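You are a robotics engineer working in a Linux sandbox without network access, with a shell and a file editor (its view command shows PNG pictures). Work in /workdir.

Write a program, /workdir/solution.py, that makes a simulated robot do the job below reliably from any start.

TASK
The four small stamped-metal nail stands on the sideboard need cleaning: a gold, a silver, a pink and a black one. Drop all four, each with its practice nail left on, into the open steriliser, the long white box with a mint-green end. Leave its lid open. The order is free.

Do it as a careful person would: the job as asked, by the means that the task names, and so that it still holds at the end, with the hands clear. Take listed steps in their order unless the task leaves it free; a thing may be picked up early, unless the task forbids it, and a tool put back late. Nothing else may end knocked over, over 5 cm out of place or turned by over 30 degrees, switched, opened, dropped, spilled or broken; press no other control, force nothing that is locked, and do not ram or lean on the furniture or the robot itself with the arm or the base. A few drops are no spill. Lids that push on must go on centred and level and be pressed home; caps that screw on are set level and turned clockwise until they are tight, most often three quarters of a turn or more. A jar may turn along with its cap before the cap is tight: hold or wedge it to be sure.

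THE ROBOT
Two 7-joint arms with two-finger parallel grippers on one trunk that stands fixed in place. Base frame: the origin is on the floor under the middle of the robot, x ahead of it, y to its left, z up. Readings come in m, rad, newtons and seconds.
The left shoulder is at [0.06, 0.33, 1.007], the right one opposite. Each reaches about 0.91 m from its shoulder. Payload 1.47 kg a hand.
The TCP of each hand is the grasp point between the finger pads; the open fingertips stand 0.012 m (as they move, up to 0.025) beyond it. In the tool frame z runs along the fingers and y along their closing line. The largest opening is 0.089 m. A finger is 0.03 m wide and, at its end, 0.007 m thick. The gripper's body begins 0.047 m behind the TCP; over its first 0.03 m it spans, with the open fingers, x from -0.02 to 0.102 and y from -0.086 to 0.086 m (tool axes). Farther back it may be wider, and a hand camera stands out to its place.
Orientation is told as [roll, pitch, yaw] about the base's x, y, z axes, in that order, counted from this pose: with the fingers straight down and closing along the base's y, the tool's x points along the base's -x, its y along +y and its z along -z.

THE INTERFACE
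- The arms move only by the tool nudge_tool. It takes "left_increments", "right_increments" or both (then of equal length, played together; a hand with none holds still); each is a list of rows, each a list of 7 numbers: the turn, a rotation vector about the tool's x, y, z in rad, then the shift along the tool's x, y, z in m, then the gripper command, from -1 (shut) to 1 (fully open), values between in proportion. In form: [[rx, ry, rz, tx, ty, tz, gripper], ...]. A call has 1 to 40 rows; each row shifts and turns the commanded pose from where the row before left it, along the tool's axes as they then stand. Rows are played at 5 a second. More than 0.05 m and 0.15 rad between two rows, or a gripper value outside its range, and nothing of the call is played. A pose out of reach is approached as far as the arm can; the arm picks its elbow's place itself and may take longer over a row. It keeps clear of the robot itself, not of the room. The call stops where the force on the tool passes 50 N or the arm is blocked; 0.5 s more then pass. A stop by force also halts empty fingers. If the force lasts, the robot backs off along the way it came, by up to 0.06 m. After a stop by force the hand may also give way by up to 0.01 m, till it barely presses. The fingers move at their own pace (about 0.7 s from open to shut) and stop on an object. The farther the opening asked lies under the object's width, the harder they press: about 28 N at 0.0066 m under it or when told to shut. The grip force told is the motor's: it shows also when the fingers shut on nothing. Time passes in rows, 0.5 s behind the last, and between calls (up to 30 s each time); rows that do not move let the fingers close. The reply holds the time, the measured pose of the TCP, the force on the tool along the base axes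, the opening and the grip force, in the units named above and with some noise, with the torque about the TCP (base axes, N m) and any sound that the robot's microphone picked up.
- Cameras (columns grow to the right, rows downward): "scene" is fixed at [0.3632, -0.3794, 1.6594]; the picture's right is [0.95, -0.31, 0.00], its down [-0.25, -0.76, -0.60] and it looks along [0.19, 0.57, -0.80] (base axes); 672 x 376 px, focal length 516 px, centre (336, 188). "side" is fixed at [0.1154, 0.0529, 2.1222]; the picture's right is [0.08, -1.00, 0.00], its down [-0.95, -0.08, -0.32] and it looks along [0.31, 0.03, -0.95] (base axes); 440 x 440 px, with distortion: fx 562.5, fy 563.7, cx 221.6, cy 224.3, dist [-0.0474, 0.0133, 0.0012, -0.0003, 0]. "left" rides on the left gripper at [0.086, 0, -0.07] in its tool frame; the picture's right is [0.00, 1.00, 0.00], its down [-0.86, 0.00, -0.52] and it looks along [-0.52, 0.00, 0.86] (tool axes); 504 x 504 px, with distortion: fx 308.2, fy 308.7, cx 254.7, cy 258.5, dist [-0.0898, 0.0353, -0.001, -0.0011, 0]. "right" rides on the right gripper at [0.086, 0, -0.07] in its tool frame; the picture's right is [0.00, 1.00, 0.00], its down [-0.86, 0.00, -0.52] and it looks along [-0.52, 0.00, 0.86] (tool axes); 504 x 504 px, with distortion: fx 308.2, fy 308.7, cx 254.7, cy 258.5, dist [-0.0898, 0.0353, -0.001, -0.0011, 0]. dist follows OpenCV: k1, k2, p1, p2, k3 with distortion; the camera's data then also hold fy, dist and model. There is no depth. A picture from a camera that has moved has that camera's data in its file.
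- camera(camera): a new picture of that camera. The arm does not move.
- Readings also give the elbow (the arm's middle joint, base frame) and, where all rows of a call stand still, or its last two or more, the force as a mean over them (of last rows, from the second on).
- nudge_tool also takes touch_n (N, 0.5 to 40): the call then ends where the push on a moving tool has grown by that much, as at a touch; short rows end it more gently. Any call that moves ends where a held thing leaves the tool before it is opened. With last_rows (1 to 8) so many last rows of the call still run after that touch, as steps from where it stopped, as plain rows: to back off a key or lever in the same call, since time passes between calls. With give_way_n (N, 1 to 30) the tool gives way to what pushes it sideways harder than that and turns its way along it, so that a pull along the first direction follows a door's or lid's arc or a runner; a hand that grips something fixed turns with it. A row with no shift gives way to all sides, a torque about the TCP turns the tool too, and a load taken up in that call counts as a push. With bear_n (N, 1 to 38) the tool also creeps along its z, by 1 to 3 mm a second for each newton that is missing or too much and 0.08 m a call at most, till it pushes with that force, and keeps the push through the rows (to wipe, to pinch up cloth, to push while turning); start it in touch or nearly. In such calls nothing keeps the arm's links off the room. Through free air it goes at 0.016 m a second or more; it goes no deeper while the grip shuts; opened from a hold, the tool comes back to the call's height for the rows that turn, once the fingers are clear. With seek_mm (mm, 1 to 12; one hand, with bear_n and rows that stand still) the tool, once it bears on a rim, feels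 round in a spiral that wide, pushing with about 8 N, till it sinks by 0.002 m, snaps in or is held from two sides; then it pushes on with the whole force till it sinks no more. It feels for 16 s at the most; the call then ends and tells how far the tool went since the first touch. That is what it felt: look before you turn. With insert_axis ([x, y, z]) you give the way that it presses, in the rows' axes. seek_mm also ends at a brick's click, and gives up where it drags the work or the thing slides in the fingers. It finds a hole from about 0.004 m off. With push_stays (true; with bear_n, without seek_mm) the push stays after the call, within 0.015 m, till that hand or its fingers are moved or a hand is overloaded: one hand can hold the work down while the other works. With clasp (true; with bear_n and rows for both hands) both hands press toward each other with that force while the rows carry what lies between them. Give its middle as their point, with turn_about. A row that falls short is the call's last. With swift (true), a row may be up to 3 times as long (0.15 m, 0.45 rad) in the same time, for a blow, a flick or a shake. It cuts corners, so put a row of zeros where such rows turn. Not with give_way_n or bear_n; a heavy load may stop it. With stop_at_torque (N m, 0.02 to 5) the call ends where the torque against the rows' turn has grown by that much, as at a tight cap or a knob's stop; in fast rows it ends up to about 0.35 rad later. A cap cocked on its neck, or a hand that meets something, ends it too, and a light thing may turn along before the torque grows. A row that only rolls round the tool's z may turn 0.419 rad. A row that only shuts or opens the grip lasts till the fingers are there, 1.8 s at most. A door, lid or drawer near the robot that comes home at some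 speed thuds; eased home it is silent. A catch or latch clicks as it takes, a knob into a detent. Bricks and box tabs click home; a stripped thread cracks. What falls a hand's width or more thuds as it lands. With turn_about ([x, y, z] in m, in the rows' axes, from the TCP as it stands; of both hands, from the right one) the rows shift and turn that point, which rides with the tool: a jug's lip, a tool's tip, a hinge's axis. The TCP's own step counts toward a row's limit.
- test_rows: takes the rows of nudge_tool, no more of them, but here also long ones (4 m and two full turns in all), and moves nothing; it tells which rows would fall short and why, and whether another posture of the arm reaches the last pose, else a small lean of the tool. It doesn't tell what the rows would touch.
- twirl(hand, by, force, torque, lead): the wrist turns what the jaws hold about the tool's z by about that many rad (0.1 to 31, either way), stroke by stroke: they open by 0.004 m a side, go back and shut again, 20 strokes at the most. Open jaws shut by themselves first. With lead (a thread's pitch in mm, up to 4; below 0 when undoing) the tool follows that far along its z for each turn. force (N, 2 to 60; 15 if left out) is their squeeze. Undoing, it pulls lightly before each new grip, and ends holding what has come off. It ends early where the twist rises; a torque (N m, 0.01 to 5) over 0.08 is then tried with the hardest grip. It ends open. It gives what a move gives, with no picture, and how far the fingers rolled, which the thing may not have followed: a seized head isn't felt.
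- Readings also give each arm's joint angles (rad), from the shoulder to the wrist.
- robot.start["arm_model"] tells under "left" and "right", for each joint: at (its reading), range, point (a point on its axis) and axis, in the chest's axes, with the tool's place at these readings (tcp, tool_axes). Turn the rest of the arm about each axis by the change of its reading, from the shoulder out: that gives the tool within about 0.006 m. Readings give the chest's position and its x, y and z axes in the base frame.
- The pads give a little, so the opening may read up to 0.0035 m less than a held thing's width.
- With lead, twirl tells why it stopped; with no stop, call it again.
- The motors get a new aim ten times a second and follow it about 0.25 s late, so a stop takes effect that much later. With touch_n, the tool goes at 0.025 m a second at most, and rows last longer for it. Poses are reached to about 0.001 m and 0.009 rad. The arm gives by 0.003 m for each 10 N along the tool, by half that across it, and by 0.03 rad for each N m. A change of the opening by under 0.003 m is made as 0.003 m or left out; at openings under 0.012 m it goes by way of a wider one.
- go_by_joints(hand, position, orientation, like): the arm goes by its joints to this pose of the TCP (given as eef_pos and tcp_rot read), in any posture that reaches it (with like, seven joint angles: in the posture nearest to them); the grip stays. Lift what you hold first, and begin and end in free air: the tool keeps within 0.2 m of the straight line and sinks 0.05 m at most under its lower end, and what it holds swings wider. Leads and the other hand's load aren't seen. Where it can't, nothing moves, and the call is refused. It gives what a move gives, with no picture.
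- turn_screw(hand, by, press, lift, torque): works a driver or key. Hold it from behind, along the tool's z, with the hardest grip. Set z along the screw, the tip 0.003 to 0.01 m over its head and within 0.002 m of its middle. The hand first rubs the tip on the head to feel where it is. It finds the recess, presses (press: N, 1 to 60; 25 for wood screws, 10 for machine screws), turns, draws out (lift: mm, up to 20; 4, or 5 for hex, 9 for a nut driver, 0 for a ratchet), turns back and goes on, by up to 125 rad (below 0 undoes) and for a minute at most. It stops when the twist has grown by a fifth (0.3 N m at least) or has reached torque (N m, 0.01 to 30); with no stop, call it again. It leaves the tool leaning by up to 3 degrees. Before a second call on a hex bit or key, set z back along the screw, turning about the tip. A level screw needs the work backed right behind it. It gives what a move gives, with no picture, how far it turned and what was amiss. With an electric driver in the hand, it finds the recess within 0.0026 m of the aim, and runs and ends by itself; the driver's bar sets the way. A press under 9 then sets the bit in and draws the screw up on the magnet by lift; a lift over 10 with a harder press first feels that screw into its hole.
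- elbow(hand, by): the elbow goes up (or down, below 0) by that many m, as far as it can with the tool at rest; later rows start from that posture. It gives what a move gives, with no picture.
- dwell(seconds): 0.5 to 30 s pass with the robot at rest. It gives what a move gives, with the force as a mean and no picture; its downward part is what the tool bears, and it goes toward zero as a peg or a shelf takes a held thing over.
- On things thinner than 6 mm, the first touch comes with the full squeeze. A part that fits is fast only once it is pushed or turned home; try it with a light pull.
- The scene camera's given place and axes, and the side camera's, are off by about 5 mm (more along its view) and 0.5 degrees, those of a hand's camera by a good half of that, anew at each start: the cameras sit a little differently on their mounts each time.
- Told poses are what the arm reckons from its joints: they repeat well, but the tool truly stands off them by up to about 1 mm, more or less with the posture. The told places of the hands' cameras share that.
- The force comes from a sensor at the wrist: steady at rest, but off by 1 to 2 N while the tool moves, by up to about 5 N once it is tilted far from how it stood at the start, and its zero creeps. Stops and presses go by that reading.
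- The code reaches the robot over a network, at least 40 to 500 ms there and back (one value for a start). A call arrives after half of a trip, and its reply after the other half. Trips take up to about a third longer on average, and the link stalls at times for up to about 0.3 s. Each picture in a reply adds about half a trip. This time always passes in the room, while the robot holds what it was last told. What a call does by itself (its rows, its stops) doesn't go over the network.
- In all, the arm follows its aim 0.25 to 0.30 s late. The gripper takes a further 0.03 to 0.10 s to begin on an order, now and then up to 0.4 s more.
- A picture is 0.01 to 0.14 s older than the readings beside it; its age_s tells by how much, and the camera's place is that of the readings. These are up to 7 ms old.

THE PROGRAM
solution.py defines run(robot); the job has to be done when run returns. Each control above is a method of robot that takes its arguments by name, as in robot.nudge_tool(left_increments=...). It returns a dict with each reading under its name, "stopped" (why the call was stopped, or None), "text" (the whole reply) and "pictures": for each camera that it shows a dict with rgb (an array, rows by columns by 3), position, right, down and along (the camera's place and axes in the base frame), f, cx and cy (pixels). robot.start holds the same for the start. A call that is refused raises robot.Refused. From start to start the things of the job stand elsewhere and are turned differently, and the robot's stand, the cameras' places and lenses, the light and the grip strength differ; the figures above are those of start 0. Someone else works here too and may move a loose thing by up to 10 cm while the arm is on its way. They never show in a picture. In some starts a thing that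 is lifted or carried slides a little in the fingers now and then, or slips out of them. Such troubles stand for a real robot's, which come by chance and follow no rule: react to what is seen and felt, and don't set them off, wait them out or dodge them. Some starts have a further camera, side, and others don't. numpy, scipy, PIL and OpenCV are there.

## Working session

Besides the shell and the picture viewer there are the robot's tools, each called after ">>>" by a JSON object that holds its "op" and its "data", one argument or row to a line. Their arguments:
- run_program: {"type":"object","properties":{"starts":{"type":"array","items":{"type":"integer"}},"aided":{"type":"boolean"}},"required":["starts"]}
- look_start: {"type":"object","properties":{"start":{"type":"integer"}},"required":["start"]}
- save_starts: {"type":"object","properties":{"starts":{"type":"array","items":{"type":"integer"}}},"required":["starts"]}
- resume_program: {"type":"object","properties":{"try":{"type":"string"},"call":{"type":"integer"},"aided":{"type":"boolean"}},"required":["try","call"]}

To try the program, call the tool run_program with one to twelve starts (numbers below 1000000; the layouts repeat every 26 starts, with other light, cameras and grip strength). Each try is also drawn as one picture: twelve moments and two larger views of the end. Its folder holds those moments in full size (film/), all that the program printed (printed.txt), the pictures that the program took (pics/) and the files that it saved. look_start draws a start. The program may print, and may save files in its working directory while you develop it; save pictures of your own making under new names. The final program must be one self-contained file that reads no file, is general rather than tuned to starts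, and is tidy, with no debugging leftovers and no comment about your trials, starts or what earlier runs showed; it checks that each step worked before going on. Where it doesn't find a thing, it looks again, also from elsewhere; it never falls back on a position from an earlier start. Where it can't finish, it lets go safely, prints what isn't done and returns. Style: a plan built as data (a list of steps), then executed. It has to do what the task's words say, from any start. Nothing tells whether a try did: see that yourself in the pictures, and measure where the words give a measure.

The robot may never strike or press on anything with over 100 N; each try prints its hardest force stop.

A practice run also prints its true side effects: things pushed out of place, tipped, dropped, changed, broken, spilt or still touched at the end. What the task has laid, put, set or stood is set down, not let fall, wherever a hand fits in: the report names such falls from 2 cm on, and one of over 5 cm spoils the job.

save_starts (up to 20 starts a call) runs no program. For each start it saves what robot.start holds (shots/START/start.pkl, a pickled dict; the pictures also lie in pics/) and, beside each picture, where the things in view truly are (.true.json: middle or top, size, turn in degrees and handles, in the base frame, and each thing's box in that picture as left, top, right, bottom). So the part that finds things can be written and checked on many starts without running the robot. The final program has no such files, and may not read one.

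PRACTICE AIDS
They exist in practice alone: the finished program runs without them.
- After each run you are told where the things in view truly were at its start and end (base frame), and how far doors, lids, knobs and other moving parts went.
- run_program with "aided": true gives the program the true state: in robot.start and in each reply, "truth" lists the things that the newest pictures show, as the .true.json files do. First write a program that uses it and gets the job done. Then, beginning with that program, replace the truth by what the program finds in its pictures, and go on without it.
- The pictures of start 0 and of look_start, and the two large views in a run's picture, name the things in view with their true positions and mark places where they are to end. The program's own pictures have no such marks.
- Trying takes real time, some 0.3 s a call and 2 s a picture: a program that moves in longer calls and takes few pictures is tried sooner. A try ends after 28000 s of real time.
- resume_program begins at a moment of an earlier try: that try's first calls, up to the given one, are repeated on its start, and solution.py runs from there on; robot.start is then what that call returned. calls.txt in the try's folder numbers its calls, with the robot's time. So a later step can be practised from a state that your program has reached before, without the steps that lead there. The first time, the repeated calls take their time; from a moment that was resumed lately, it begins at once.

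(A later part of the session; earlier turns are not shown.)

View /workdir/view/a.png

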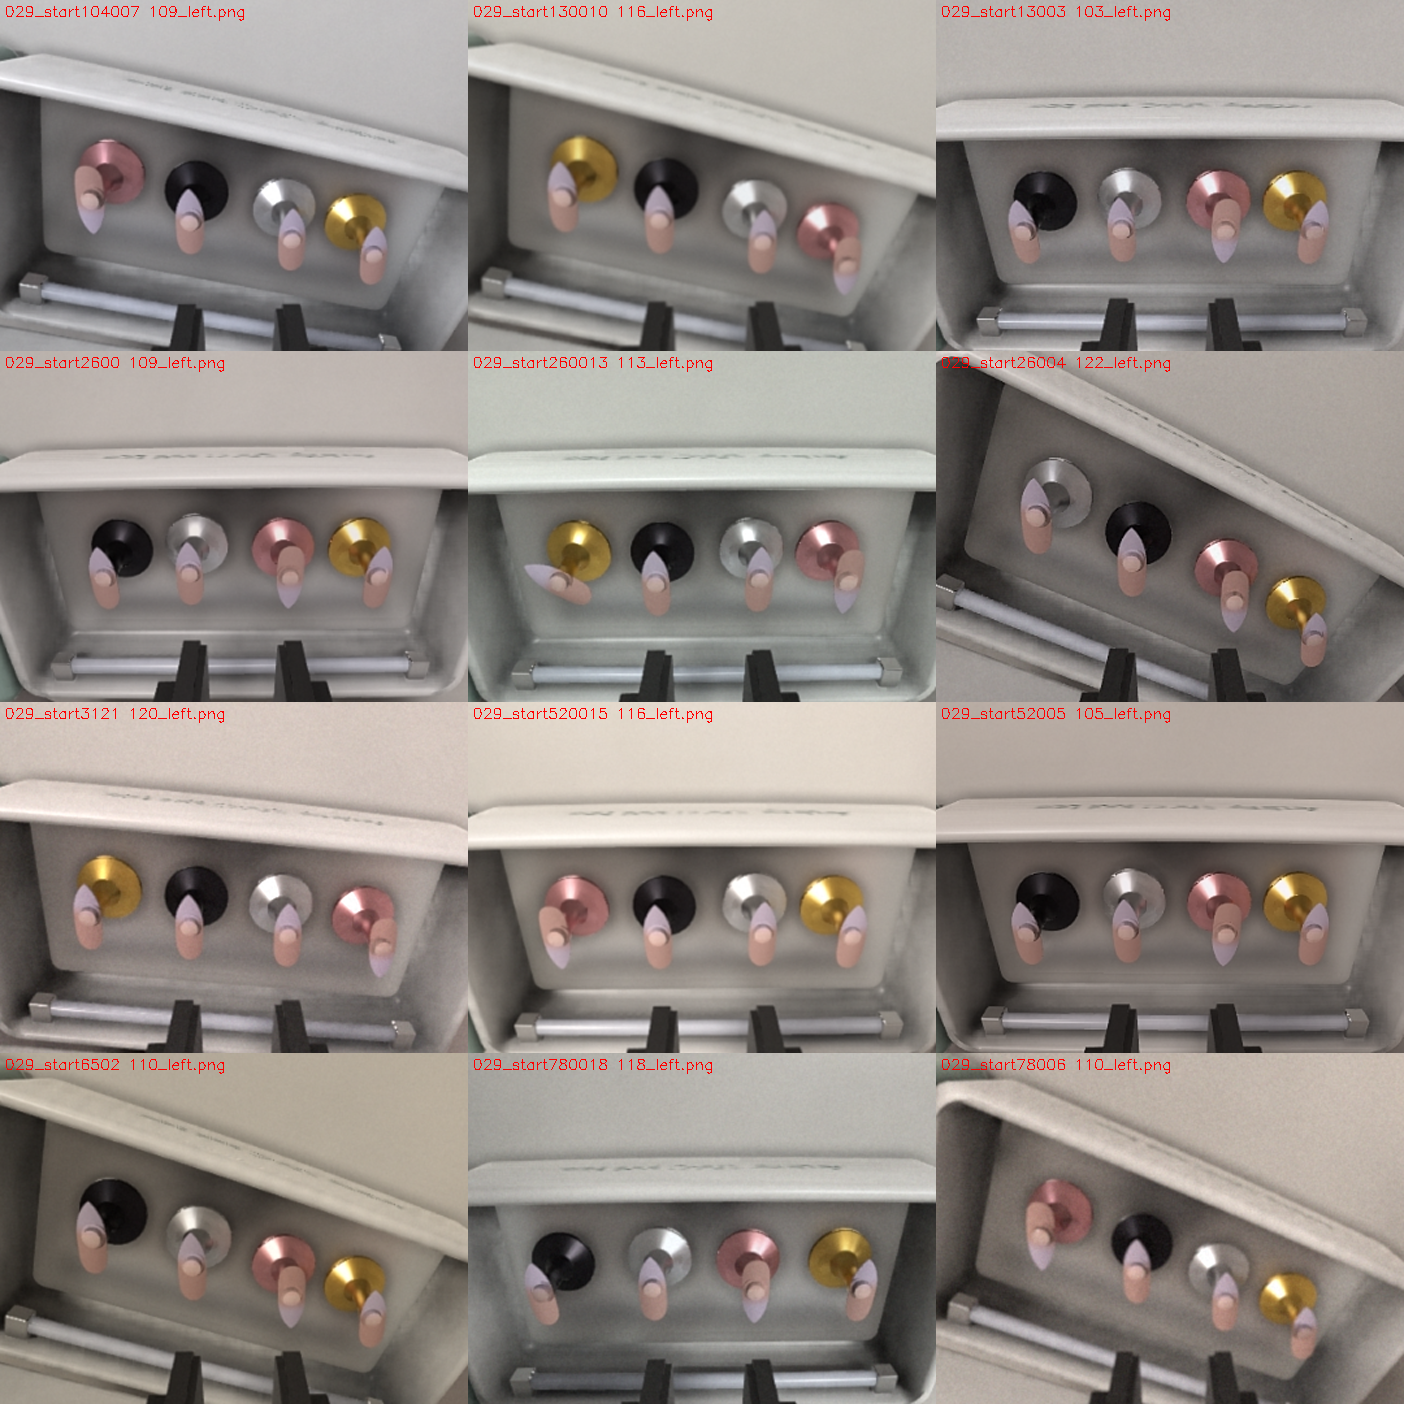

